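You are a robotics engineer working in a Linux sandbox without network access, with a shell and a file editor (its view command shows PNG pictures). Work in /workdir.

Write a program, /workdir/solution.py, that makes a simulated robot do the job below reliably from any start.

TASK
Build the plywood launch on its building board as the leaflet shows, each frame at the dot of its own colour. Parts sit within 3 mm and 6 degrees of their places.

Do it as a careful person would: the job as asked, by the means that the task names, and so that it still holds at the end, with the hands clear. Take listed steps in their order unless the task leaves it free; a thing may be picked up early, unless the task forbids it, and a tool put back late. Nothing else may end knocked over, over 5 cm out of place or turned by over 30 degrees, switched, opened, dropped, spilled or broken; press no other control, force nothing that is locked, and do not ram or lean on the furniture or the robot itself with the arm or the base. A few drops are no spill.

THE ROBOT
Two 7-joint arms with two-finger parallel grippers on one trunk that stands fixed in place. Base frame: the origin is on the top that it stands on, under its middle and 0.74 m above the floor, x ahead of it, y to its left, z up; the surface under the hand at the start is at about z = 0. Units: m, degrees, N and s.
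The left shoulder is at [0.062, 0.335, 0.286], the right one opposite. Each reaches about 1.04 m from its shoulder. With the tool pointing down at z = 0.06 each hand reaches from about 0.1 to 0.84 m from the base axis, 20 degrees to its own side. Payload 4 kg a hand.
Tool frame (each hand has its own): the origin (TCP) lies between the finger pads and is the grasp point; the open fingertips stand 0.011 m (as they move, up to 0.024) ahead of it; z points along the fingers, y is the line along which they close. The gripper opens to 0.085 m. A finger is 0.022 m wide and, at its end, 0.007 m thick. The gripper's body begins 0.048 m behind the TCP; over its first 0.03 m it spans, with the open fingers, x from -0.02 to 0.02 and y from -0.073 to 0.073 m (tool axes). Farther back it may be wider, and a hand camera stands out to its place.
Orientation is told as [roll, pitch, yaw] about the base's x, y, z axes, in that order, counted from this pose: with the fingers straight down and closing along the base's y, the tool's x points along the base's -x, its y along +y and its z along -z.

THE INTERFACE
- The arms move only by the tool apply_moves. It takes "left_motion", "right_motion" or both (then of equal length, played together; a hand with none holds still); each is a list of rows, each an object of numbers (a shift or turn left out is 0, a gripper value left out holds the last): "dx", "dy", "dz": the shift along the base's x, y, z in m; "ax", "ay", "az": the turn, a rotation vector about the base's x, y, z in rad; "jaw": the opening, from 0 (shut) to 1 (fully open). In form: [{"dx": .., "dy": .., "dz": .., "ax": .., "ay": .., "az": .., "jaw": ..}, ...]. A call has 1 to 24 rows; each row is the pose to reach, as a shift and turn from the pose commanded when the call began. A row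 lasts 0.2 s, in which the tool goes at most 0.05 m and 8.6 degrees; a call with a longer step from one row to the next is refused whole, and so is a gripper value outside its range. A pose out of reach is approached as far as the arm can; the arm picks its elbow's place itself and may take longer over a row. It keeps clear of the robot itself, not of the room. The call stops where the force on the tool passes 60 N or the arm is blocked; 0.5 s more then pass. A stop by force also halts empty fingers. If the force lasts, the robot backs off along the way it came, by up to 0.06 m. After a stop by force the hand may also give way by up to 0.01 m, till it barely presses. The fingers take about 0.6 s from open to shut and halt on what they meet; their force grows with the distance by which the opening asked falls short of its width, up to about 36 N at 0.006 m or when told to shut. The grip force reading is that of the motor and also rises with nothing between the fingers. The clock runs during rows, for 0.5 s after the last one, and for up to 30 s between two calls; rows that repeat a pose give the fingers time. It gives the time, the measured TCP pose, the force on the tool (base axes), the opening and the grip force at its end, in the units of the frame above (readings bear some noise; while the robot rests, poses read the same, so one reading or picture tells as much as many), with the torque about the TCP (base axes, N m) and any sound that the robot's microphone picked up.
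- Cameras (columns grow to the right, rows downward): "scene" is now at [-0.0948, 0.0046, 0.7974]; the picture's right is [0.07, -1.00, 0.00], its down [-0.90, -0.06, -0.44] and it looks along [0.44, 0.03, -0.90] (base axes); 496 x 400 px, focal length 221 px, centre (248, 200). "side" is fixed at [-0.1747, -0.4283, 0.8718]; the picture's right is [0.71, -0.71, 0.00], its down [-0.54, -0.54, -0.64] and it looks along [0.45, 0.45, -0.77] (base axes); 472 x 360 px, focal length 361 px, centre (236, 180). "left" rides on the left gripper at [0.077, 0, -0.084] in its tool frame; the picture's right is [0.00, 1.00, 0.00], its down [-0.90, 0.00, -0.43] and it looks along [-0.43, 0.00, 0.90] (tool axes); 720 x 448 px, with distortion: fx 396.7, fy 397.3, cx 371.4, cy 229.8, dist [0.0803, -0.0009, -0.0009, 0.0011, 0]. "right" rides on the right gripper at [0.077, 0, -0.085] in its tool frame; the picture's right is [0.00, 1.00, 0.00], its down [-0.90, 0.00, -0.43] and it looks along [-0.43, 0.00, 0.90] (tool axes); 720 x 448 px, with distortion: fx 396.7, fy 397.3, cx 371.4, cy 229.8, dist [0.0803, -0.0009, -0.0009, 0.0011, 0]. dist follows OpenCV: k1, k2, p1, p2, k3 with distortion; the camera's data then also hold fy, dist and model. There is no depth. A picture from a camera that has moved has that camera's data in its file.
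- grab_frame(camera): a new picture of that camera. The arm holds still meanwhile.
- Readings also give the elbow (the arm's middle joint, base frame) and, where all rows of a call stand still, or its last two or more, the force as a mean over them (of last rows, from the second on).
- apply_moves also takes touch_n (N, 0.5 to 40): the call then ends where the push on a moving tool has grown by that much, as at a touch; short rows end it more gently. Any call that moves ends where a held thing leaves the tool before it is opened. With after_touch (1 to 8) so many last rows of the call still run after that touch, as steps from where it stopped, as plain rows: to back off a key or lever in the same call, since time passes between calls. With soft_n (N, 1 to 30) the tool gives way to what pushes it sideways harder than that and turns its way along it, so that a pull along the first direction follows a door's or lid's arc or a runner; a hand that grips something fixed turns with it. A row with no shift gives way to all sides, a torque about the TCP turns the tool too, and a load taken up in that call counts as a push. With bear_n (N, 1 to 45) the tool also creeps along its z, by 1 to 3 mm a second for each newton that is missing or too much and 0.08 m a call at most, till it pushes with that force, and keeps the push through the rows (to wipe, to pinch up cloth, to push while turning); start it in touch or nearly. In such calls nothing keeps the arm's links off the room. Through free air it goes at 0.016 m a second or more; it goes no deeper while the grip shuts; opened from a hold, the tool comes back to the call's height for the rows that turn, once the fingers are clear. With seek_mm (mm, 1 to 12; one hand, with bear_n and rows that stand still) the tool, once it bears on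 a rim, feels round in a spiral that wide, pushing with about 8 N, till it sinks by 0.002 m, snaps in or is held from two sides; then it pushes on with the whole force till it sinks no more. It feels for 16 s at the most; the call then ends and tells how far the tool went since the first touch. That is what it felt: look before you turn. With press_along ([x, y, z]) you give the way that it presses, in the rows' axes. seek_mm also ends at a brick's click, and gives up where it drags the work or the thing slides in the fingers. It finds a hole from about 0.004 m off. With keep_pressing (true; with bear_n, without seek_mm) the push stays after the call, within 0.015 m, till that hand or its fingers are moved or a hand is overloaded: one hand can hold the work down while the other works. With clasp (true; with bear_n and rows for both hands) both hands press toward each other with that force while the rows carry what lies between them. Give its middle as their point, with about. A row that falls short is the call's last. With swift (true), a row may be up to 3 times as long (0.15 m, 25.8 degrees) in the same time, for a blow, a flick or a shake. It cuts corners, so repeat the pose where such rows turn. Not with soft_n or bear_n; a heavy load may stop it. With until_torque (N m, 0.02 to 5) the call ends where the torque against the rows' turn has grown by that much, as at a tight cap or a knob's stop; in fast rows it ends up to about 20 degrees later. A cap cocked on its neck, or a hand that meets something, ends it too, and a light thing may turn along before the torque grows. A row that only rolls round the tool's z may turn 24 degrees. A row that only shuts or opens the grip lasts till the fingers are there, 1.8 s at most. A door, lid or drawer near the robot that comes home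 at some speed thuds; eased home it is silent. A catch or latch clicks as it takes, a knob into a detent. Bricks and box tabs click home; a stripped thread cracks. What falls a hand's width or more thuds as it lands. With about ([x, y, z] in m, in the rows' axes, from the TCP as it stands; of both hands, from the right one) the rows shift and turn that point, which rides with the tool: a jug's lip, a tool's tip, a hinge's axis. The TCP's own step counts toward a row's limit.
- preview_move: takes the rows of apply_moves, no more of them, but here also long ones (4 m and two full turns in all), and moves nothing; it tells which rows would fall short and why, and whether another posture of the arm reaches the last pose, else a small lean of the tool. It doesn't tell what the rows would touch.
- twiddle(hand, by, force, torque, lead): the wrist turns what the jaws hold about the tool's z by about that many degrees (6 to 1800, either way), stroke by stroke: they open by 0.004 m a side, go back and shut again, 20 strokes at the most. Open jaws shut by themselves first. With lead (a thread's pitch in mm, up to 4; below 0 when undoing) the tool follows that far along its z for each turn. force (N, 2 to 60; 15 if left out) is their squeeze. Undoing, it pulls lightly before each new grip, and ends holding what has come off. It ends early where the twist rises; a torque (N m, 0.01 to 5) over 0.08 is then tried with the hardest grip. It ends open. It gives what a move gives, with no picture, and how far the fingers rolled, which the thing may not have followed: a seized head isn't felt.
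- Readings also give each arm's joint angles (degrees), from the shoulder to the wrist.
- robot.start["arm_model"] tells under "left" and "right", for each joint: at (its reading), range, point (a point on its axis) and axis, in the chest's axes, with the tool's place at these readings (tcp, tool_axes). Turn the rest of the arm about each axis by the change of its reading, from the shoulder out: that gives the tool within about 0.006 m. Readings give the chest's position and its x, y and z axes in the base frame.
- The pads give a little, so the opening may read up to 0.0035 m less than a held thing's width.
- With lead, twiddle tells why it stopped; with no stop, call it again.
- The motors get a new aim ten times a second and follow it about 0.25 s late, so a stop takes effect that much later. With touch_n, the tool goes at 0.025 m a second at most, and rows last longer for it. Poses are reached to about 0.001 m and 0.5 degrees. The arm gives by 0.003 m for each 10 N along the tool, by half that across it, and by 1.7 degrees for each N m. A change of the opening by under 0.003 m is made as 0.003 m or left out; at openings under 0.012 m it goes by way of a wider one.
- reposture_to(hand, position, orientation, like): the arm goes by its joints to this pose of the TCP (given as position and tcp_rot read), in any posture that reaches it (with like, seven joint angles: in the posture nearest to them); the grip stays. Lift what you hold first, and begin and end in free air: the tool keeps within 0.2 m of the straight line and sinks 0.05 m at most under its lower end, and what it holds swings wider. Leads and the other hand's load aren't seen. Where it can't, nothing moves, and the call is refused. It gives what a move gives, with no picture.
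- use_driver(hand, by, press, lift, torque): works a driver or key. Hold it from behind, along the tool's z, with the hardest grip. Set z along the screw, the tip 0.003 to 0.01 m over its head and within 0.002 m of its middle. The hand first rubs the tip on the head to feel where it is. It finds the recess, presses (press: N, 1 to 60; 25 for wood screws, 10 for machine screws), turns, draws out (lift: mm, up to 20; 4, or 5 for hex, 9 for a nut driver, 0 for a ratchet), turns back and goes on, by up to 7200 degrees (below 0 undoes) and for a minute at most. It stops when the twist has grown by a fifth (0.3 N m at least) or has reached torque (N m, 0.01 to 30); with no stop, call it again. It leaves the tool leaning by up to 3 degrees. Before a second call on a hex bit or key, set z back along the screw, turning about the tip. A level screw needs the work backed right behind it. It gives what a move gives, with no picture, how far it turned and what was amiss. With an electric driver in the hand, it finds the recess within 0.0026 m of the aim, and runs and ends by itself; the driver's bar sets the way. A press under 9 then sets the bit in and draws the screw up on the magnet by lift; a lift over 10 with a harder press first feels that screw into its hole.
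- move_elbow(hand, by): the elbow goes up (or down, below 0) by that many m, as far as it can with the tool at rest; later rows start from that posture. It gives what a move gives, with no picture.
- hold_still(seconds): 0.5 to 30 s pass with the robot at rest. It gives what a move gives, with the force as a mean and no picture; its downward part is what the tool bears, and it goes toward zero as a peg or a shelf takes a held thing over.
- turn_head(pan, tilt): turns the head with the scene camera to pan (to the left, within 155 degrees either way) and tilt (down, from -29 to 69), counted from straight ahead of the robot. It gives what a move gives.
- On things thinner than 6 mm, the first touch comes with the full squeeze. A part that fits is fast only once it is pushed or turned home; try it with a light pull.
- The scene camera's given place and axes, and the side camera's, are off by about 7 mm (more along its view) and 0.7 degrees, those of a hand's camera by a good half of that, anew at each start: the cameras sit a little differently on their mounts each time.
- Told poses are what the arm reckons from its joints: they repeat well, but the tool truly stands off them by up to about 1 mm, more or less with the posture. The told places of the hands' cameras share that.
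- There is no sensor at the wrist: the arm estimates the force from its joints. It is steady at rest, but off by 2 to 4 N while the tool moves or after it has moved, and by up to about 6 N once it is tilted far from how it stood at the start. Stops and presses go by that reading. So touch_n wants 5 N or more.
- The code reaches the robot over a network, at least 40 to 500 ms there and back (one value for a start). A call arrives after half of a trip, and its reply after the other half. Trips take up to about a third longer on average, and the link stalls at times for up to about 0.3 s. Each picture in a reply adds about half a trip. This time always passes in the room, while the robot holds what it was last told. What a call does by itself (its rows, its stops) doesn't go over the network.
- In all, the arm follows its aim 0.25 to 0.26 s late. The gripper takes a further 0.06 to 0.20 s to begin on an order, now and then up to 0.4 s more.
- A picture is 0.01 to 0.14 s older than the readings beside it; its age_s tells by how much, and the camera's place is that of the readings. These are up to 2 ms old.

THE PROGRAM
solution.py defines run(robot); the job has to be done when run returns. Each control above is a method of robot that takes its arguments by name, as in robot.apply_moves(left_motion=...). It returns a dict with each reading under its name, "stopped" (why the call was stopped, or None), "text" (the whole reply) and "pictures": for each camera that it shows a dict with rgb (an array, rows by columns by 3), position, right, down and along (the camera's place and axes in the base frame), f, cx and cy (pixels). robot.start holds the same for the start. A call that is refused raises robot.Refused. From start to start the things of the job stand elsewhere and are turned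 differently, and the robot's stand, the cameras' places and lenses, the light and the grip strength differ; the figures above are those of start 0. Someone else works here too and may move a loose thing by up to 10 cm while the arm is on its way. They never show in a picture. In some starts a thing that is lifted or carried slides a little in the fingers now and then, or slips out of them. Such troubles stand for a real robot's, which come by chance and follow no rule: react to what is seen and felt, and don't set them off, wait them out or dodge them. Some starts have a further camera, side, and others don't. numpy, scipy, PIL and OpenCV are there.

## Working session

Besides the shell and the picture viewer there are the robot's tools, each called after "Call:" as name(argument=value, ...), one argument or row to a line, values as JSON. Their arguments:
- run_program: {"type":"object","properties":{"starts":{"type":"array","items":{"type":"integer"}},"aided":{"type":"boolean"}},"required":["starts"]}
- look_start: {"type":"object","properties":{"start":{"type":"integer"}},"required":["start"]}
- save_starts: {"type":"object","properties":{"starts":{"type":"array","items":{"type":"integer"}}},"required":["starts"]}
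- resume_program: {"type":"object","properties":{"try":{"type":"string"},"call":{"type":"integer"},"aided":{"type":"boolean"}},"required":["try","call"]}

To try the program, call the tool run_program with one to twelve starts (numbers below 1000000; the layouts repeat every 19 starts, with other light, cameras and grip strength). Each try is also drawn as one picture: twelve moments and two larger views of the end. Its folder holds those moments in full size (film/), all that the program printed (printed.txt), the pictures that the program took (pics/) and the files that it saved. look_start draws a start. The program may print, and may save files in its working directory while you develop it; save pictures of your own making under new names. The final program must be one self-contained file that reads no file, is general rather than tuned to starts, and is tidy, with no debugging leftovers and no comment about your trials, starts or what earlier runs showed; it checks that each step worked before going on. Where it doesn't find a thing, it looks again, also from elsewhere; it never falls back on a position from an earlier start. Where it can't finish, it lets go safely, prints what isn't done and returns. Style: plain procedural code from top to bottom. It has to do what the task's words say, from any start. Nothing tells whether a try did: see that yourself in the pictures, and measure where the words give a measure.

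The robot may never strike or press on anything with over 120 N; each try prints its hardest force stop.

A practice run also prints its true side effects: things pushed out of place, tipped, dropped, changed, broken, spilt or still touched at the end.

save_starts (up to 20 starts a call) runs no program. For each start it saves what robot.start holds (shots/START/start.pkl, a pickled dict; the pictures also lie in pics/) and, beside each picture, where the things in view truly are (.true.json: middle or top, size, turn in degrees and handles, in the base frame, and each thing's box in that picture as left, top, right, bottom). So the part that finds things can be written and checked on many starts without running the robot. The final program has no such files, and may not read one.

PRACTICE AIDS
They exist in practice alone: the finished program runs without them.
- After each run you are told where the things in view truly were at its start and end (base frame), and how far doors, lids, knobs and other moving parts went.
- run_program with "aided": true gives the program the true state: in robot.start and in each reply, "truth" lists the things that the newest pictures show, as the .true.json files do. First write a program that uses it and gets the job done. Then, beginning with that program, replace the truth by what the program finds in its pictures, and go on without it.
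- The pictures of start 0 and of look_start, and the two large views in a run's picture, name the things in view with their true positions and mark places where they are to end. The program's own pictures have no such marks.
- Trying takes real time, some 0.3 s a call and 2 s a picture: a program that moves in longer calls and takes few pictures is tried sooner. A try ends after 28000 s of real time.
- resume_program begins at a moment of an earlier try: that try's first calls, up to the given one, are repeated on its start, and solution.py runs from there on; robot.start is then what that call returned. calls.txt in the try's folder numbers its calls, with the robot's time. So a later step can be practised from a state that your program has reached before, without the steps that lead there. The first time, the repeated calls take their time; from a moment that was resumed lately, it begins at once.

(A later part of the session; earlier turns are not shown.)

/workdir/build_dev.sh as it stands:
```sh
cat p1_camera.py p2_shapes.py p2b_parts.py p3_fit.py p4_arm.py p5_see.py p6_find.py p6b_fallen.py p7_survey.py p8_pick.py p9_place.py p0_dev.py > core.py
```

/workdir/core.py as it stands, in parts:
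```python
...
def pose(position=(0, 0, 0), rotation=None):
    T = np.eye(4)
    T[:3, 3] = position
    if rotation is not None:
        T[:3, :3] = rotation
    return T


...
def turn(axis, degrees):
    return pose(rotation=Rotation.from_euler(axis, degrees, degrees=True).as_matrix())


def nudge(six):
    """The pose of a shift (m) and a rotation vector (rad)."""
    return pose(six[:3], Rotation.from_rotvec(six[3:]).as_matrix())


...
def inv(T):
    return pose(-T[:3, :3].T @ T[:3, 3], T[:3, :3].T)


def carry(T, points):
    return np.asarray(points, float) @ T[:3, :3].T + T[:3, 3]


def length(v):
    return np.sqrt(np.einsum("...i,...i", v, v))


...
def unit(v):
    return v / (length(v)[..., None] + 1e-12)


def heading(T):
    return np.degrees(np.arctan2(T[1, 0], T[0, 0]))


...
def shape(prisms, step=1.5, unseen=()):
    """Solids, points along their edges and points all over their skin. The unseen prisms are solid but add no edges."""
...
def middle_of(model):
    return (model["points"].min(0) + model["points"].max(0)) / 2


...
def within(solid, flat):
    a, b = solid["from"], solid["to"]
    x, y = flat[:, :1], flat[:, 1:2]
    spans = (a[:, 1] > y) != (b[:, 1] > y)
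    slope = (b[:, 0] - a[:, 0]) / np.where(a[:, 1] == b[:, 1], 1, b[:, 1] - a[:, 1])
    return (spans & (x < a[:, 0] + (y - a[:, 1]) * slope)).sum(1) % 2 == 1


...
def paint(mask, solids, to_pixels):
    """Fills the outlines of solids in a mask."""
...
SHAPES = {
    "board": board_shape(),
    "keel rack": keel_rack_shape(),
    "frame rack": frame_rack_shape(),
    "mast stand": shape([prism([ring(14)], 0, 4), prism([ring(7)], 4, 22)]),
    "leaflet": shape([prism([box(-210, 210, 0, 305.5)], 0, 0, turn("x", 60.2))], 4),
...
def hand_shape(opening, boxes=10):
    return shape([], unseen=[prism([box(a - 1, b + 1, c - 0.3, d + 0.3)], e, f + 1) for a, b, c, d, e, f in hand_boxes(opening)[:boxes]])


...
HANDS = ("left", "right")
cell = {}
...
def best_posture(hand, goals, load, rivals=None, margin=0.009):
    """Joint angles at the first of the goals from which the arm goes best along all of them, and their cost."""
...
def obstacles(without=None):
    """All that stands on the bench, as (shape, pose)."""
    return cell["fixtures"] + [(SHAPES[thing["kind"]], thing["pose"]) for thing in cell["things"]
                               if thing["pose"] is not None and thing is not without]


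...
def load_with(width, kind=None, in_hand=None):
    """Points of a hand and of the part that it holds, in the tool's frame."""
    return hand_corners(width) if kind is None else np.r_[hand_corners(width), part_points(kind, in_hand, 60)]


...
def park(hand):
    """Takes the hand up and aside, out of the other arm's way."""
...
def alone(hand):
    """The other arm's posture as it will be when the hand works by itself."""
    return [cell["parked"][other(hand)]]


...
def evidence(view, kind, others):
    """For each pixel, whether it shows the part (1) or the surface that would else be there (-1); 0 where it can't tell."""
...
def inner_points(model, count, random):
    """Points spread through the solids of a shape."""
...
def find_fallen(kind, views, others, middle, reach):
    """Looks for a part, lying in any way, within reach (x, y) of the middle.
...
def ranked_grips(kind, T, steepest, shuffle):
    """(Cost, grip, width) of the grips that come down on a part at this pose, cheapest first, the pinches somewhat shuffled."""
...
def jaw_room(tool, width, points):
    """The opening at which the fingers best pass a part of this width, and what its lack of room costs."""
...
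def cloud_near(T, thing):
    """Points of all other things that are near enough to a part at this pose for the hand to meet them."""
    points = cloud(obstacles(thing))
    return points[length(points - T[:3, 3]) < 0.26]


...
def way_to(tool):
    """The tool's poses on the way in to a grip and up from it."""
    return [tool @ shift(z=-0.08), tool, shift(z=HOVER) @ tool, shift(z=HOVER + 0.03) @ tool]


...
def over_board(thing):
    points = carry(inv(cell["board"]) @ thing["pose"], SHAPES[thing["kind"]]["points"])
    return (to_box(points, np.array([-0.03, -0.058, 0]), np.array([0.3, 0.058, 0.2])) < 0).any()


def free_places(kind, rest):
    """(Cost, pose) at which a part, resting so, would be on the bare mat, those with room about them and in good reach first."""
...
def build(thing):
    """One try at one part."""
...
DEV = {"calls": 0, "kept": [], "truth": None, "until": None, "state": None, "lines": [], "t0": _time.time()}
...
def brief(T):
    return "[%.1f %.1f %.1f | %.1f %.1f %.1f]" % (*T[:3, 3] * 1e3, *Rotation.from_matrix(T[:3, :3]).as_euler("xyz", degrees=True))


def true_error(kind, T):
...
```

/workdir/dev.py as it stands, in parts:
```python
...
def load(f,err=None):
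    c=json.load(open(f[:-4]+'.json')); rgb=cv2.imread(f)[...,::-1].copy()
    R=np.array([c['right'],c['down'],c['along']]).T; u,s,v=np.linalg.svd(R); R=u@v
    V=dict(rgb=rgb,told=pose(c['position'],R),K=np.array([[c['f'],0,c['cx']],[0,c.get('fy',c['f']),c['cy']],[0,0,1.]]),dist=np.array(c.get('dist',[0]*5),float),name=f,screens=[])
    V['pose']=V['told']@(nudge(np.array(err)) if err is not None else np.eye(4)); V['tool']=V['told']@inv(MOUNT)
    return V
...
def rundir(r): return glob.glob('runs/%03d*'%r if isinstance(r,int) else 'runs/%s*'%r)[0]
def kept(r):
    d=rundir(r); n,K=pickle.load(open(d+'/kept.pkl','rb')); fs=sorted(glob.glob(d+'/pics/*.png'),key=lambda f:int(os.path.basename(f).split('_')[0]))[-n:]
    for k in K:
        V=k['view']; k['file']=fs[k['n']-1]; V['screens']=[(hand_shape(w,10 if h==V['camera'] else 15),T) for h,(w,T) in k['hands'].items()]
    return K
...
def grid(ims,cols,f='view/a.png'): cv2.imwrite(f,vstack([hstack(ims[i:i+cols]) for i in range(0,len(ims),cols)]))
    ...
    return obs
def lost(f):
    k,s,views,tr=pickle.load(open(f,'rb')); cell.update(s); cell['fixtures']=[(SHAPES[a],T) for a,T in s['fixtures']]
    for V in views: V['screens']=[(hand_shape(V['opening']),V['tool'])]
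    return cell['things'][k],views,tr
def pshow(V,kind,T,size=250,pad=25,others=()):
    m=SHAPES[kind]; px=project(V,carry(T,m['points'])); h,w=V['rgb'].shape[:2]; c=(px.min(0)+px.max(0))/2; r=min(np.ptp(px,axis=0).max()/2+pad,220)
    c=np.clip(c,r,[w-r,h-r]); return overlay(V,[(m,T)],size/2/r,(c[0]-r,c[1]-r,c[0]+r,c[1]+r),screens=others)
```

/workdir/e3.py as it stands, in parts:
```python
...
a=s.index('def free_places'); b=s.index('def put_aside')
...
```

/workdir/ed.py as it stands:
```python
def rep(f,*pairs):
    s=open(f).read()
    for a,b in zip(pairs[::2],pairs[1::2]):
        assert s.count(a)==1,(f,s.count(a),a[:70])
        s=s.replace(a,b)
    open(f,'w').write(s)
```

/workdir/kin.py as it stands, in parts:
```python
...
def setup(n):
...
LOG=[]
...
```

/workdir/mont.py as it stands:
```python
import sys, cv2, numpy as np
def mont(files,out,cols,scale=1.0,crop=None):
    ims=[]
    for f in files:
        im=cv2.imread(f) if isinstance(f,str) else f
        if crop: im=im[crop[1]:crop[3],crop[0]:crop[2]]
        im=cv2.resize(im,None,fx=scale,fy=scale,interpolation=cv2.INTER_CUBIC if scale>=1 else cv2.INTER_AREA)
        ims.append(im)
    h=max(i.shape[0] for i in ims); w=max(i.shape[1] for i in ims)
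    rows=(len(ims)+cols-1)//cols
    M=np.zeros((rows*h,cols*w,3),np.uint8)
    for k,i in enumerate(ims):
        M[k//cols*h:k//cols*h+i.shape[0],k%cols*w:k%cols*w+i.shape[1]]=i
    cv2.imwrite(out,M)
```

```bash
cd /workdir && ls runs/018_start57 | tr '\n' ' '; echo; ls runs/018_start57/pics | head -8; cat t11.py kin2.py; nproc; free -g; df -h /workdir | tail -1
```

```text
calls.txt film film.png kept.pkl lost_1.pkl lost_10.pkl lost_11.pkl lost_12.pkl lost_13.pkl lost_14.pkl lost_2.pkl lost_3.pkl lost_4.pkl lost_5.pkl lost_6.pkl lost_7.pkl lost_8.pkl lost_9.pkl notes.txt pics printed.txt solution.py st_121.pkl st_158.pkl st_170.pkl st_194.pkl st_230.pkl st_26.pkl st_269.pkl st_303.pkl st_319.pkl st_344.pkl st_355.pkl st_376.pkl st_40.pkl st_403.pkl st_415.pkl st_445.pkl st_451.pkl st_481.pkl st_489.pkl st_505.pkl st_532.pkl st_69.pkl st_80.pkl state_0.pkl state_1.pkl state_2.pkl state_3.pkl state_4.pkl state_5.pkl state_6.pkl state_end.pkl 
000_left.json
000_left.png
000_right.json
000_right.png
000_scene.json
000_scene.png
000_side.json
000_side.png
from dev import *
import sys,time
ims=[]
for f in sorted(sum([glob.glob(a) for a in sys.argv[1:]],[])):
    thing,views,tr=lost(f); kind=thing['kind']; t=time.time(); DEV['tried']=[]; DEV['truth']=tr
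    others=obstacles(thing); T,sure=find_fallen(kind,views,others,thing['last'],(.22,.22))
    print(f[5:],kind,'%.1fs'%(time.time()-t),'%.2f'%sure,None if T is None else brief(inv(cell['board'])@T))
    for w,m,c,s,n,fl,P in sorted(DEV['tried'],key=lambda a:-a[0])[:int(os.environ.get('N',0))]: print('    %.0f merit %.2f cov %.0f share %.2f n %d %s'%(w/1e3,m,c,s,n,fl),brief(inv(cell['board'])@P))
    if T is not None:
        row=[pshow(V,kind,T,others=others) for V in views[:3]]
        V=dict(views[0]); V['rgb']=np.dstack([((evidence(views[0],kind,others)+1)*127).astype(np.uint8)]*3); row.append(pshow(V,kind,T)); ims+=row
grid(ims,4)
"""kin2.py seed count [kinds]: dry runs of fallen parts"""
from kin import *
import kin
def rests(kind):
    m=SHAPES[kind]; P=m['points']; c=inner_points(m,2000,np.random.default_rng(0)).mean(0); H=ConvexHull(P); out=[]
    for eq in np.unique(np.round(H.equations,5),axis=0):
        n=eq[:3]; on=P[abs(P@n+eq[3])<2e-5]; R=Rotation.align_vectors([[0,0,-1]],[n])[0].as_matrix()
        try: h=ConvexHull((on@R.T)[:,:2])
        except Exception: continue
        d=-(h.equations[:,:2]@(R@c)[:2]+h.equations[:,2]).max(); ht=-(c@n+eq[3])
        if d/ht>(0.04 if kind in("bollard","funnel") else 0.1 if kind!="mast" else 0.2 if abs(n[2])>.9 else .02) and d>0:
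            T=pose((0,0,0),R); T=shift(*-carry(T,c)[:2],-carry(T,P)[:,2].min())@T
            if FITS[kind][0]==0: T=T@turn('z',np.degrees(np.arctan2(T[2,1],T[2,0])))
            if all(difference(pose(rotation=np.eye(3)),pose(rotation=np.eye(3)))[0]==0 and length(T[2,:3]-o[2,:3])>.2 for o in out): out.append(T)
    return out
if __name__=='__main__':
  seed,count=int(sys.argv[1]),int(sys.argv[2]); rng=np.random.default_rng(seed); ks=[int(a) for a in sys.argv[3:]] or [0,1,2,3,6,7,9,11,12,13,14,15,16,17,18]
  for k in ks:
    kind=BUILD[k][0]; R=[r for r in rests(kind) if tilt(r)>5]
    for r in R:
      for it in range(count):
        n=rng.integers(19); F=setup(n); park('right'); park('left')
        for t in cell['things'][:k]: t['pose']=cell['board']@t['seat']; t['home']=True
        thing=cell['things'][k]; start=thing['pose'][:3,3]; thing['pose']=None
        for t in cell['things']:
            if t['pose'] is not None and not t['home'] and over_board(t): t['pose']=free_places(t['kind'],np.eye(4))[0][1]
        pts=cloud(obstacles())
        for _ in range(500):
            f=rng.uniform(); p=start+f*((cell['board']@thing['seat'])[:3,3]-start)+rng.normal(0,.05+_/2000,3); T=shift(p[0],p[1])@turn('z',rng.uniform(0,360))@r
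            own=part_points(kind,T,100)
            if cdist(own,pts[::3]).min()>.006 and cdist(own[:,:2],pts[::3,:2]).min()>.005 and to_furniture(own).min()>.01: break
        thing['pose']=T; thing['fallen']=True; t0=time.time(); LOG.clear(); out=[]; F.t=0
        for a in range(4):
            try:
                if not thing['home']: build(thing)
            except Trouble as e: out.append(str(e))
        steps=[(l.split('[')[0].replace(kind,'').strip()+' w'+l.split('(')[2][:6] if l.startswith('grip') else l.split('[')[0].strip()) for l in LOG if l.startswith(('grip','meet','aside'))]
        print('OK ' if thing['home'] else 'BAD',n,kind,np.round(T[2,:3],1),np.round(carry(inv(cell['board']),T[:3,3])[:2]*1e3),'cpu %.0f'%(time.time()-t0),steps,[o for o in out if 'another grip' not in o],flush=True)
2
               total        used        free      shared  buff/cache   available
Mem:               3           0           3           0           0           3
Swap:              0           0           0
/dev/vda        252G  3.3G   78G   5% /
```

```bash
cd /workdir && cat kin.py && python3 - <<'E'
from ed import rep
rep('dev.py',"""def lost(f):
    k,s,views,tr=pickle.load(open(f,'rb')); cell.update(s); cell['fixtures']=[(SHAPES[a],T) for a,T in s['fixtures']]
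    for V in views: V['screens']=[(hand_shape(V['opening']),V['tool'])]
    return cell['things'][k],views,tr
""","""def put_state(s):
    cell.update(s); cell['fixtures']=[(SHAPES[a],T) for a,T in s['fixtures']]; cell['reading']=s['now']
def st(r,call):
    put_state(pickle.load(open(rundir(r)+'/st_%s.pkl'%call,'rb'))[1])
def picfiles(d):
    n=pickle.load(open(d+'/kept.pkl','rb'))[0]; return sorted(glob.glob(d+'/pics/*.png'),key=lambda f:int(os.path.basename(f).split('_')[0]))[-n:]
def lost(f):
    k,s,views,tr,middle,reach_,T=pickle.load(open(f,'rb')); put_state(s); fs=picfiles(os.path.dirname(f)); DEV['truth']=tr
    for V in views:
        V['screens']=[(hand_shape(V['opening']),V['tool'])]; V['rgb']=cv2.imread(fs[V['n']-1])[...,::-1].copy(); V['blocked']=np.unpackbits(V['blocked']).reshape(V['rgb'].shape[:2])
    return cell['things'][k],views,middle,reach_,T
""")
E
cat > t11.py <<'E'
from dev import *
import sys,time
ims=[]
for f in sys.argv[1:]:
    r,n=f.split(':'); f=rundir(r)+'/lost_%s.pkl'%n
    thing,views,middle,rch,T0=lost(f); kind=thing['kind']; t=time.time(); DEV['tried']=[]
    others=obstacles(thing); T,flat,sure=find_fallen(kind,views,others,middle,rch)
    print(f[5:],kind,'%.1fs'%(time.time()-t),'%.2f'%sure,None if T is None else (brief(inv(cell['board'])@T),true_error(kind,T)))
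    for w,c,s,n,fl,P in sorted(DEV['tried'],key=lambda a:-a[0])[:int(os.environ.get('N',0))]: print('    %.0f cov %.0f share %.2f n %d %s'%(w/1e3,c,s,n,fl),brief(inv(cell['board'])@P))
    if T is not None:
        row=[pshow(V,kind,T,others=others,pad=int(os.environ.get('P',25))) for V in (views*2)[:4]]
        V=dict(views[0]); V['rgb']=np.dstack([((evidence(views[0],kind,others)+1)*127).astype(np.uint8)]*3); row.append(pshow(V,kind,T,pad=int(os.environ.get('P',25)))); ims+=row
grid(ims,5)
E
for r in 57 59 60 62 63; do echo $r; grep -B1 -E " dump " runs/018_start$r/notes.txt | grep -v '^--' | paste - - | awk '{print $3,$4,$5,$6,$7,$NF}' | tr '\n' ';'; echo; done
```

```text
"""kinematics-only dry run: python3 kin.py N..."""
import core,sys,time,dev
from dev import *
BOLL={1:[(509,117),(182,237)],3:[(427,7),(520,159)],8:[(335,-64),(108,248)],5:[(199,-129),(280,93)],10:[(366,-52),(270,160)],12:[(278,101),(128,93)],13:[(371,175),(347,102)],14:[(32,241),(261,251)],17:[(330,-100),(262,100)],18:[(268,109),(282,252)]}
LEAFS=[(73,288,-1),(58,284,0),(65,266,0),(68,269,3),(42,270,-3),(67,280,0),(66,264,0),(91,256,4),(75,279,0),(106,248,0),(12,287,0),(-18,252,-1),(104,282,-1),(75,278,0),(82,279,0),(76,277,-1),(76,259,-4),(68,250,0),(74,279,0)]
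class Kin(Fake):
    def __init__(s,n): Fake.__init__(s,n); s.r['stopped']=None; s.r['text']=''; s.t=0
    def reposture_to(s,hand,position,orientation,like):
        s.t+=1+abs(np.array(like)-joints(hand)).max()/19; r=Fake.reposture_to(s,hand,position,orientation,like); r['t']=s.t; return r
    def apply_moves(s,**k):
        hand=[h for h in HANDS if h+'_motion' in k][0]; row=k[hand+'_motion'][-1]
        if 'touch_n' in k and hand in cell['held']: row['dz']+=.003
        r=Fake.apply_moves(s,**k); s.t+=.7+.2*len(k[hand+'_motion']); r['t']=s.t
        if row.get('jaw')==0: r[hand+'_opening']=s.width
        return r
def setup(n):
    F=Kin(n); B=true_board(n); th=true_things(n); L=LEAFS[n]
    th+=[('mast',B@shift(-.015,.19,.004))]+[('bollard',B@shift(x*MM,y*MM)) for x,y in BOLL.get(n,[(340,100),(340,-80)])]
    things=[]
    for kind,x,y,z in BUILD:
        k=[a for a,_ in th].index(kind); things.append({"kind": kind, "seat": shift(x * MM, y * MM, z * MM), "pose": th.pop(k)[1], "home": False, "failed": [],"bow":9,"last":None,"fallen":False,"views":[],"leeway":leeway(kind)})
    cell.update(mat={},robot=F,start=F.start,reading=F.r,board=B,mount={},held={},things=things,parked={},leaflets=[B@shift(L[0]*MM,L[1]*MM)@turn('z',L[2]),B@shift(.826,.277)],
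        fixtures=[(SHAPES['board'],B),(SHAPES['next kit'],B),(SHAPES['keel rack'],B@shift(.135,.16)),(SHAPES['frame rack'],B@shift(-.1475,.06)),(SHAPES['mast stand'],B@shift(-.015,.19))])
    return F
LOG=[]
core.note=lambda *a: LOG.append(' '.join(map(str,a)))
core.look_closely=lambda hand,thing,*a,**k: thing['pose']
core.fit_in_hand=lambda *a: True
core.both_views=lambda *a: []
_take=core.take
def tk(hand,kind,grip,width,*a):
    cell['robot'].width=width; return _take(hand,kind,grip,width,*a)
core.take=tk
_lt=core.lose_track
def lt(thing,T,f):
    thing['was']=T; _lt(thing,T,f)
core.lose_track=lt
core.look_for=lambda thing: note_pose(thing,thing['was'],leeway(thing['kind']))
core.measure=lambda *a: True
core.boat_views=lambda *a: []
core.refit=lambda thing,*a: (thing['pose'],1)
_pg=core.plan_grip
def pg(*a,**k):
    r=_pg(*a,**k); cell['robot'].width=r[2]; return r
core.plan_grip=pg
if __name__=='__main__':
  for n in map(int,sys.argv[1:]):
    F=setup(n); t=time.time(); LOG.clear(); park('right'); park('left'); out=[]
    for thing in cell['things']:
        for a in range(3):
            try:
                if not thing['home']: build(thing)
            except Trouble as e: out.append('%s: %s'%(thing['kind'],e))
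        if not thing['home']: out.append('FAILED'); break
    hi=[l for l in LOG if l.startswith('grip') and float(l.split('cost ')[1].split()[0])>3]
    print(n,'cpu %.0f sim %.0f'%(time.time()-t,F.t),out,[' '.join(l.split('[')[0].split()[1:])+' '+l.split('|')[1].split()[1] for l in hi],flush=True)
    open('/tmp/kin%d.txt'%n,'w').write('\n'.join(LOG))
57
fallen keel False 0.85 [136.5 1;closer keel False 0.67 ('[136.7 2;fallen orange frame True 0.83 3;closer orange frame True 0.8 4;fallen blue frame False 0.59 5;closer blue frame False 0.52 6;fallen blue frame False 0.46 7;closer blue frame True 0.48 8;fallen blue frame False 0.43 9;closer blue frame True 0.48 10;fallen blue frame False 0.41 11;closer blue frame True 0.46 12;fallen purple frame True 0.79 13;closer purple frame True 0.61 14;
59
fallen yellow frame False 0.79 1;closer yellow frame True 0.36 2;fallen yellow frame False 0.63 3;closer yellow frame True 0.0 4;fallen yellow frame False 0.58 5;closer yellow frame False 0.0 6;fallen yellow frame False 0.54 7;closer yellow frame True 0.0 8;fallen yellow frame False 0.61 9;closer yellow frame False 0.0 10;fallen yellow frame False 0.32 11;fallen yellow frame False 0.61 12;closer yellow frame False 0.0 13;fallen yellow frame False 0.38 14;closer yellow frame True 0.0 15;fallen yellow frame False 0.55 16;closer yellow frame True 0.0 17;fallen saddle True 0.81 [-14.9 18;closer saddle True 0.61 ('[-14.1 19;fallen saddle True 0.69 [86.3 20;closer saddle True 0.89 ('[86.7 21;fallen saddle True 0.71 [91.9 22;closer saddle True 0.8 ('[92.4 23;fallen saddle True 0.52 [185.4 24;closer saddle False 0.65 ('[186.4 25;fallen stringer False 0.42 [104.9 26;closer stringer False 0.39 ('[96.0 27;fallen stringer False 0.53 [99.8 28;closer stringer False 0.4 ('[105.7 29;fallen stringer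 True 0.0 [157.0 30;fallen stringer True 0.41 [100.1 31;closer stringer False 0.38 ('[101.6 32;fallen stringer False 0.0 [157.1 33;fallen stringer True 0.39 [99.9 34;closer stringer False 0.41 ('[106.3 35;fallen stringer True 0.0 [156.2 36;fallen stringer False 0.5 [100.0 37;closer stringer False 0.41 ('[92.8 38;fallen stringer False 0.0 [164.3 39;fallen stringer True 0.95 [282.4 40;closer stringer True 0.65 ('[282.8 41;fallen stringer True 0.84 [280.3 42;closer stringer True 0.64 ('[280.6 43;fallen aft deck True 0.87 44;closer aft deck True 0.8 45;fallen aft deck True 0.86 46;closer aft deck True 0.76 47;fallen aft deck True 0.84 48;closer aft deck True 0.78 49;
60
fallen keel False 0.83 [132.1 1;closer keel False 0.66 ('[110.4 2;fallen keel True 0.82 [17.6 3;closer keel True 0.86 ('[17.7 4;fallen purple frame False 0.83 5;closer purple frame False 0.69 6;fallen stringer False 0.99 [67.0 7;closer stringer True 0.94 ('[67.0 8;fallen aft deck True 0.85 9;closer aft deck True 0.8 10;fallen fore deck True 0.89 11;closer fore deck True 0.84 12;fallen wheelhouse True 0.82 [225.2 13;closer wheelhouse True 0.74 ('[224.5 14;fallen roof True 0.92 [354.1 15;closer roof True 0.67 ('[353.7 16;fallen bollard False 0.7 [521.8 17;closer bollard True 0.64 ('[522.1 18;
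62
fallen keel False 0.77 [125.3 1;closer keel False 0.75 ('[125.4 2;fallen red frame False 0.78 3;closer red frame False 0.76 4;fallen red frame True 0.7 5;closer red frame True 0.82 6;fallen yellow frame False 0.74 7;closer yellow frame False 0.68 8;fallen blue frame True 0.82 9;closer blue frame True 0.75 10;fallen purple frame False 0.81 11;closer purple frame False 0.76 12;fallen saddle True 0.63 [-104.7 13;closer saddle True 0.39 ('[-87.0 14;fallen saddle True 0.41 [60.2 15;closer saddle False 0.37 ('[75.2 16;fallen saddle True 0.51 [126.8 17;closer saddle True 0.4 ('[176.0 18;fallen saddle False 0.34 [124.1 19;fallen saddle False 0.4 [129.0 20;closer saddle False 0.43 ('[129.0 21;fallen saddle False 0.33 [72.8 22;fallen saddle False 0.62 [125.8 23;closer saddle True 0.46 ('[129.4 24;
63
fallen keel False 0.86 [140.3 1;closer keel False 0.83 ('[140.2 2;fallen orange frame True 0.89 3;closer orange frame True 0.83 4;fallen orange frame True 0.83 5;closer orange frame True 0.84 6;fallen yellow frame False 0.89 7;closer yellow frame False 0.87 8;fallen saddle True 0.82 [-239.2 9;closer saddle True 0.79 ('[-239.1 10;fallen saddle True 0.79 [-218.8 11;closer saddle False 0.83 ('[-218.7 12;fallen saddle False 0.44 [5.3 13;closer saddle False 0.44 ('[22.0 14;fallen saddle False 0.63 [78.3 15;closer saddle False 0.58 ('[72.5 16;
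```

```bash
cd /workdir && sh build_dev.sh && P=60 N=3 python3 t11.py 018_start59:1 018_start59:2 018_start62:13 018_start62:14 018_start63:13
```

```text
018_start59/lost_1.pkl yellow frame 12.2s 0.79 ('[102.8 -1.0 41.0 | -13.6 -28.0 -0.8]', 'true-est [9.8 15.0 -12.0 | -0.0]')
    9955 cov 12190 share 0.79 n 1671 False [102.8 -1.0 41.0 | -13.6 -28.0 -0.8]
    2751 cov 12168 share 0.44 n 1673 False [103.1 -1.8 40.2 | 15.5 31.0 179.5]
    1689 cov 11979 share 0.38 n 1660 False [104.7 2.1 34.3 | -9.7 -32.1 -1.2]
018_start59/lost_2.pkl yellow frame 14.7s 0.00 ('[93.9 -15.9 9.2 | -35.9 -89.9 -7.3]', 'true-est [24.6 6.0 19.8 | 3.8]')
    -0 cov 7289 share 0.00 n 0 True [93.9 -15.9 9.2 | -35.9 -89.9 -7.3]
    -0 cov 5574 share 0.00 n 0 True [43.5 31.4 9.3 | 144.1 -89.9 -7.3]
    -0 cov 5574 share 0.00 n 0 True [43.5 31.4 9.3 | -144.1 89.9 172.7]
018_start62/lost_13.pkl saddle 9.0s 0.48 ('[-106.0 70.0 19.1 | 94.5 -4.0 126.5]', 'true-est [6.8 -9.7 -15.1 | -0.4]')
    4 cov 27 share 0.48 n 789 False [-106.0 70.0 19.1 | 94.5 -4.0 126.5]
    3 cov 12 share 0.63 n 695 True [-104.6 69.2 15.0 | 90.0 0.0 126.9]
    1 cov 5 share 0.63 n 698 True [-104.6 69.3 15.0 | -90.0 -0.0 -53.2]
018_start62/lost_14.pkl saddle 9.3s 0.50 ('[-96.2 76.1 6.1 | 0.9 -0.4 -54.2]', 'true-est [0.7 0.1 -2.1 | 0.2]')
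    472 cov 3453 share 0.50 n 678 False [-96.2 76.1 6.1 | 0.9 -0.4 -54.2]
    302 cov 3524 share 0.43 n 644 False [-96.3 78.0 7.4 | -2.2 -4.0 123.5]
    251 cov 3359 share 0.37 n 1144 False [-96.2 76.2 27.8 | 179.7 -0.1 -55.1]
018_start63/lost_13.pkl saddle 6.4s 0.46 ('[6.9 1.6 30.2 | 179.6 6.9 -168.3]', 'true-est [-1.7 -67.6 3.7 | -11.8]')
    1 cov 79 share 0.46 n 106 False [6.9 1.6 30.2 | 179.6 6.9 -168.3]
    1 cov 56 share 0.42 n 124 True [7.1 1.0 29.2 | 180.0 -0.0 -171.6]
    1 cov 43 share 0.49 n 108 False [-1.5 -7.9 29.1 | 162.0 26.4 137.9]
```

View /workdir/view/a.png

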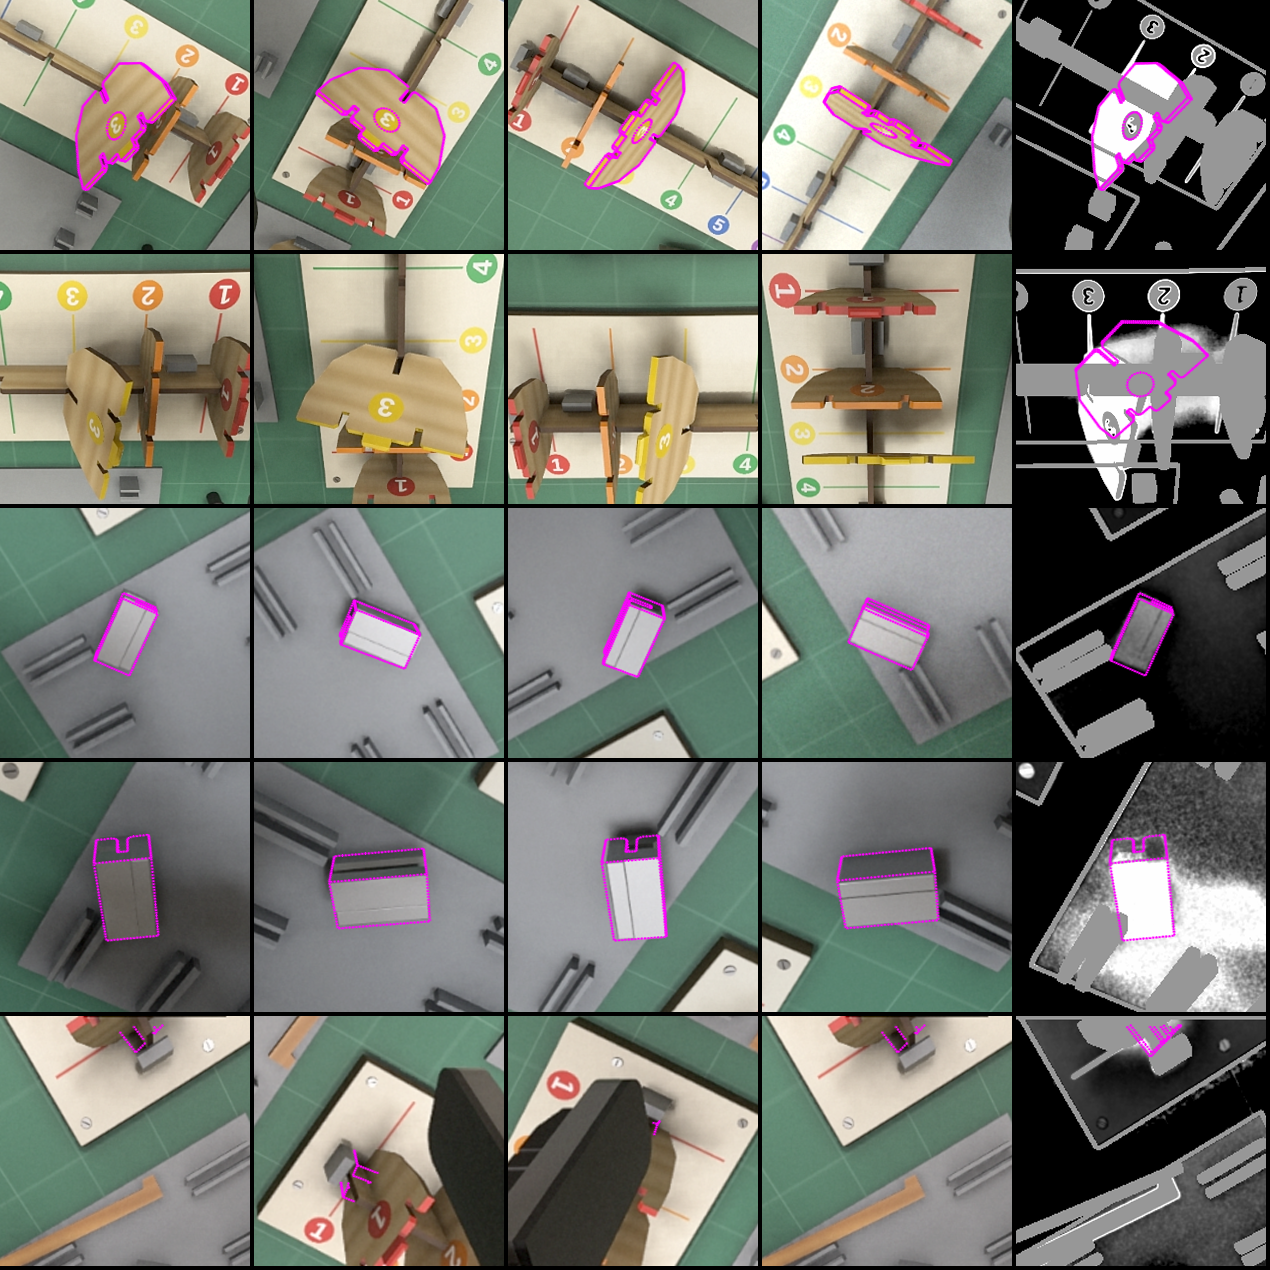

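```bash
cd /workdir && P=70 python3 t11.py 018_start57:13 018_start57:14 018_start60:5 018_start60:6 018_start63:4
```

```text
018_start57/lost_13.pkl purple frame 7.4s 0.79 ('[208.0 80.7 15.2 | -129.2 -90.0 -141.8]', 'true-est [-34.3 -0.5 -3.1 | -42.0]')
018_start57/lost_14.pkl purple frame 8.8s 0.63 ('[209.1 81.6 13.3 | -93.8 89.5 174.6]', 'true-est [-35.3 0.6 -1.2 | 67.9]')
018_start60/lost_5.pkl purple frame 8.9s 0.83 ('[266.9 97.3 10.7 | 83.0 -59.4 -74.4]', 'true-est [-6.0 35.1 -13.7 | 0.4]')
018_start60/lost_6.pkl purple frame 11.9s 0.69 ('[266.6 97.1 10.3 | -82.7 58.8 105.6]', 'true-est [-5.9 34.8 -13.4 | 0.4]')
018_start63/lost_4.pkl orange frame 13.2s 0.83 ('[66.3 44.6 14.1 | 33.2 89.9 46.8]', 'true-est [7.2 -29.3 -2.2 | 15.9]')
```

View /workdir/view/a.png

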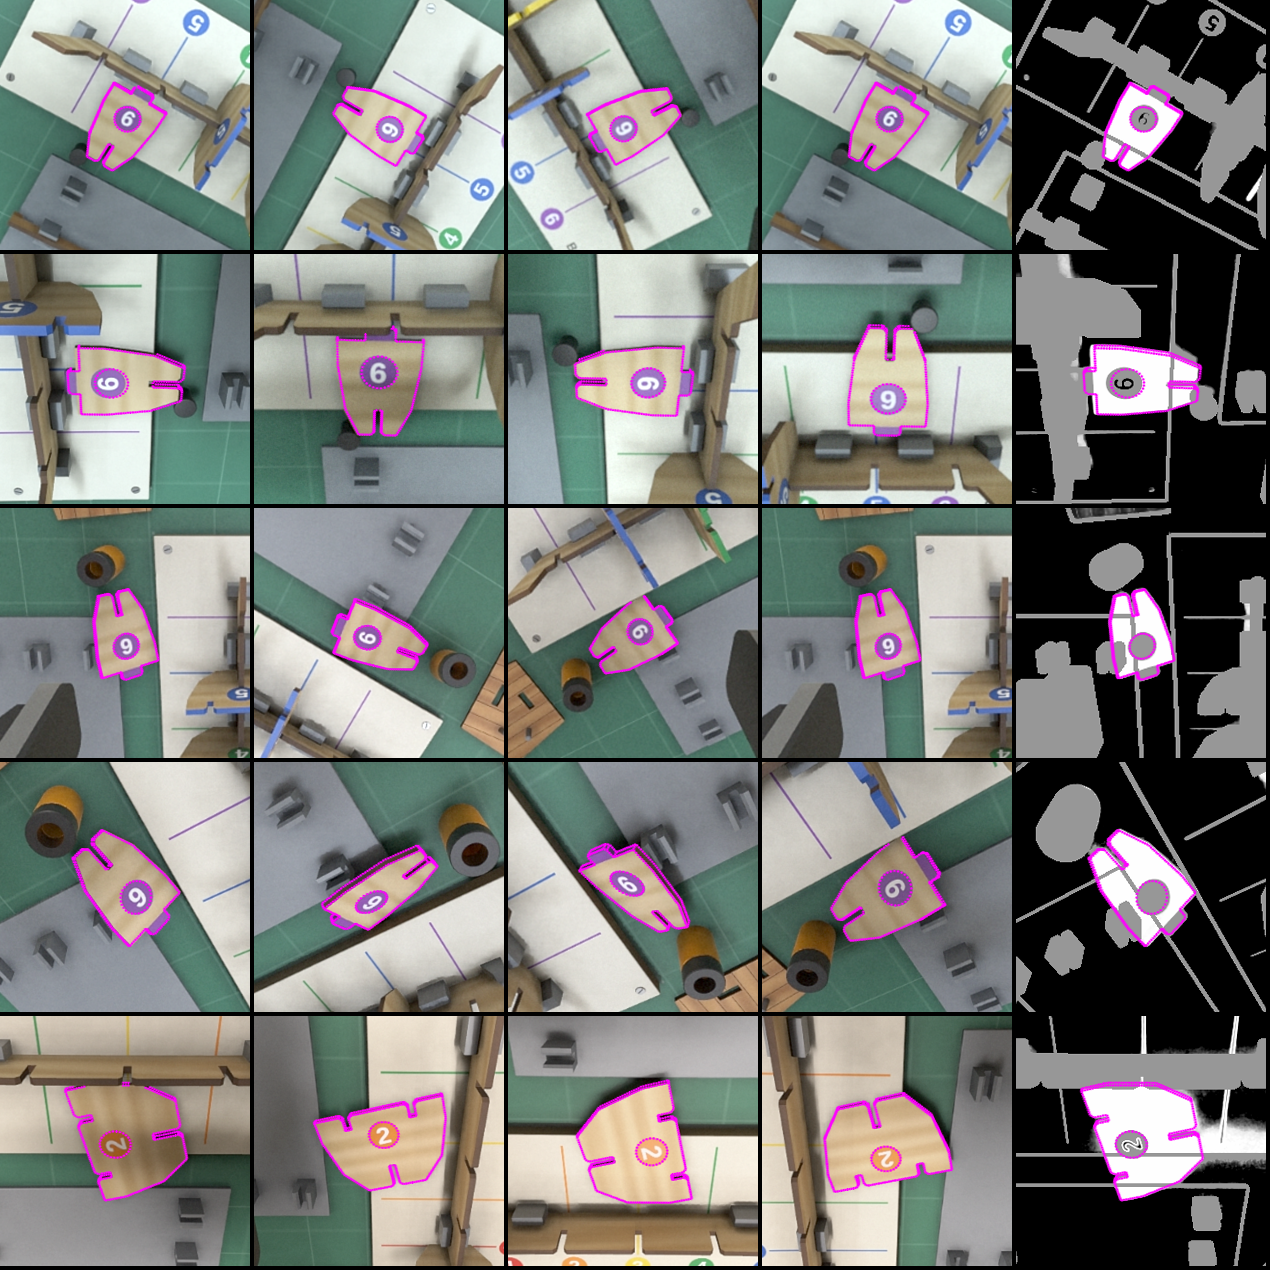

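```bash
cd /workdir && cat > t14.py <<'E'
from dev import *
import sys,collections,core,time
core.note=lambda *a: print(*a)
def why(thing,steep=60):
    pts=cloud_near(thing['pose'],thing); C=collections.Counter(); t=time.time()
    for cost,grip,width in ranked_grips(thing['kind'],thing['pose'],steep,2):
        tool=thing['pose']@grip; wide,tight=jaw_room(tool,width,pts); k=(round(width*1e3),)
        if wide is None: C[k+('room',)]+=1; continue
        ok=[best_posture(h,way_to(tool),load_with(wide),alone(h))[1]<9e9 for h in HANDS] if C[k+('ok',)]+C[k+('arm',)]<25 else None
        C[k+('untested' if ok is None else 'ok' if any(ok) else 'arm',)]+=1
    print(thing['kind'],brief(inv(cell['board'])@thing['pose']),sorted(C.items()),'%.0fs'%(time.time()-t))
if __name__=='__main__':
  for a in sys.argv[1:]:
    r,c,k=a.split(':'); st(r,c); why(cell['things'][int(k)])
E
python3 t14.py 018_start57:532:6 018_start60:476:6 018_start63:215:2
```

```text
purple frame [209.1 81.6 14.1 | -121.3 90.0 147.1] [((46, 'arm'), 3), ((46, 'room'), 673), ((62, 'room'), 47), ((69, 'room'), 699)] 6s
purple frame [266.6 97.1 10.3 | -82.6 58.8 105.6] [((4, 'room'), 42), ((62, 'room'), 100), ((69, 'room'), 580)] 3s
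orange frame [66.3 44.6 14.0 | 33.2 89.9 46.8] [((62, 'arm'), 1), ((62, 'ok'), 24), ((62, 'room'), 639), ((62, 'untested'), 14)] 4s
```

```bash
cd /workdir && cat > kin3.py <<'E'
"""kin3.py make seed count -> cache/rest_seed.pkl ; rest poses among clutter"""
from kin import *
def dense(kind):
    m=SHAPES[kind]; out=[m['points']]
    for s in m['solids']:
        g=np.stack(np.meshgrid(*map(np.arange,s['from'].min(0),s['from'].max(0),[.003]*2)),-1).reshape(-1,2); g=g[within(s,g)]
        for z in s['z']: out.append(carry(inv(s['into']),np.c_[g,np.full(len(g),z)]))
    return np.concatenate(out+[m['skin']])
def hmap():
    H=np.zeros((1400,1400),np.float32); B=inv(cell['board'])
    for m,T in obstacles():
        for s in m['solids']:
            if abs(s['into'][2,2])>.9:
                f=carry(B@T,np.concatenate(s['faces'][1])); M=paint(np.zeros(H.shape,np.uint8),[s],lambda p:(carry(B@T,p)[:,1::-1]*1e3+600)); H=np.maximum(H,M*f[:,2].max())
        P=carry(B@T,m['skin']); G=np.zeros_like(H); ij=(P[:,:2]*1e3+600.5).astype(int).clip(0,1399); np.maximum.at(G,tuple(ij.T),P[:,2]); H=np.maximum(H,cv2.morphologyEx(G,cv2.MORPH_CLOSE,np.ones((5,5))))
    return H
def rest(kind,xy,R,rng):
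    P=dense(kind); c=inner_points(SHAPES[kind],2000,rng).mean(0); P=P-c; P=P[rng.permutation(len(P))[:2500]]; H=hmap(); rad=length(P).max()
    def zz(xy,R):
        Q=P@R.transpose(0,2,1); ij=((Q[...,:2]+xy[:,None])*1e3+600.5).astype(int).clip(0,1399); return (H[ij[...,0],ij[...,1]]-Q[...,2]).max(1)
    z=zz(xy[None],R[None])[0]
    for it in range(260):
        s=.004*rng.uniform(0,1,(24,1))**2; d=rng.normal(size=(24,2))*s*.7; w=rng.normal(size=(24,3))*s/rad*[1.5,1.5,.5]+(R@unit(P.std(0)**6))*rng.normal(size=(24,1))*s*30*(kind in('stringer','keel','mast'))
        R1=Rotation.from_rotvec(w).as_matrix()@R; z1=zz(xy+d,R1); k=np.argmin(z1+.12*length(d))
        if z1[k]+.12*length(d[k])<z: xy,R,z=xy+d[k],R1[k],z1[k]
    return cell['board']@pose((*xy,z),R)@pose(-c)
def stage(n,k,T=None,moved=None):
    F=setup(n); park('right'); park('left')
    for t in cell['things'][:k]: t['pose']=cell['board']@t['seat']; t['home']=True
    thing=cell['things'][k]; start=thing['pose']; thing['pose']=None
    for i,t in enumerate(cell['things']):
        if moved: t['pose']=moved[i]
        elif t['pose'] is not None and not t['home'] and over_board(t): t['pose']=free_places(t['kind'],np.eye(4))[0][1]
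    thing['pose']=T; thing['fallen']=True; return thing,start
if __name__=='__main__':
    seed,count=int(sys.argv[1]),int(sys.argv[2]); rng=np.random.default_rng(seed); out=[]
    for it in range(count):
        n,k=rng.integers(19),it%19; thing,start=stage(n,k); kind=thing['kind']; a=inv(cell['board'])@start; f=np.clip(rng.uniform(0,1.15),0,1); mid=middle_of(SHAPES[kind])
        p=carry(a,mid)*(1-f)+f*carry(thing['seat'],mid); xy=p[:2]+rng.normal(0,.025,2)
        R=(turn('z',heading(a)*(1-f)+rng.normal(0,20))@nudge(np.r_[0,0,0,rng.normal(0,.25 if 'deck' in kind or kind=='roof' else .5,3)]))[:3,:3]
        T=rest(kind,xy,R,rng); out.append((n,k,T,[t['pose'] for t in cell['things']]))
    pickle.dump(out,open('cache/rest_%d.pkl'%seed,'wb'))
E
time (python3 kin3.py 1 76 & python3 kin3.py 2 76; wait)
cat > kin4.py <<'E'
"""kin4.py seed [idx...]: dry runs on rest poses"""
from kin3 import *
L=pickle.load(open('cache/rest_%s.pkl'%sys.argv[1],'rb'))
for i in [int(a) for a in sys.argv[2:]] or range(len(L)):
    n,k,T,moved=L[i]; thing,_=stage(n,k,T,moved); t0=time.time(); LOG.clear(); out=[]; kind=thing['kind']
    for a in range(3):
        try:
            if not thing['home']: build(thing)
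        except Trouble as e:
            out.append(str(e))
            if 'no hand' in str(e): break
    steps=[(l.split('[')[0].replace(kind,'').strip()+' w'+l.split('(')[2][:6] if l.startswith('grip') else l.split('[')[0].strip()) for l in LOG if l.startswith(('grip','meet','aside','shove'))]
    print('OK ' if thing['home'] else 'BAD',sys.argv[1],i,n,kind,np.round(T[2,:3],1),np.round(carry(inv(cell['board'])@T,middle_of(SHAPES[kind]))*1e3),'cpu %.0f'%(time.time()-t0),steps,[o for o in out if 'another grip' not in o],flush=True)
E
(OMP_NUM_THREADS=1 python3 kin4.py 1 > /tmp/k1.txt 2>&1 &  OMP_NUM_THREADS=1 python3 kin4.py 2 > /tmp/k2.txt 2>&1 &) ; sleep 240; cat /tmp/k1.txt /tmp/k2.txt | wc -l;  grep -h BAD /tmp/k1.txt /tmp/k2.txt | cut -c1-150
```

```text
38
BAD 2 2 6 orange frame [1. 0. 0.] [-19. 107.   2.] cpu 1 [] ['no hand can get at the orange frame']
BAD 2 8 11 saddle [ 1. -0. -0.] [128. -26.  32.] cpu 4 [] ['no hand can get at the saddle']
real	2m25.238s
user	4m40.482s
sys	0m6.259s
```

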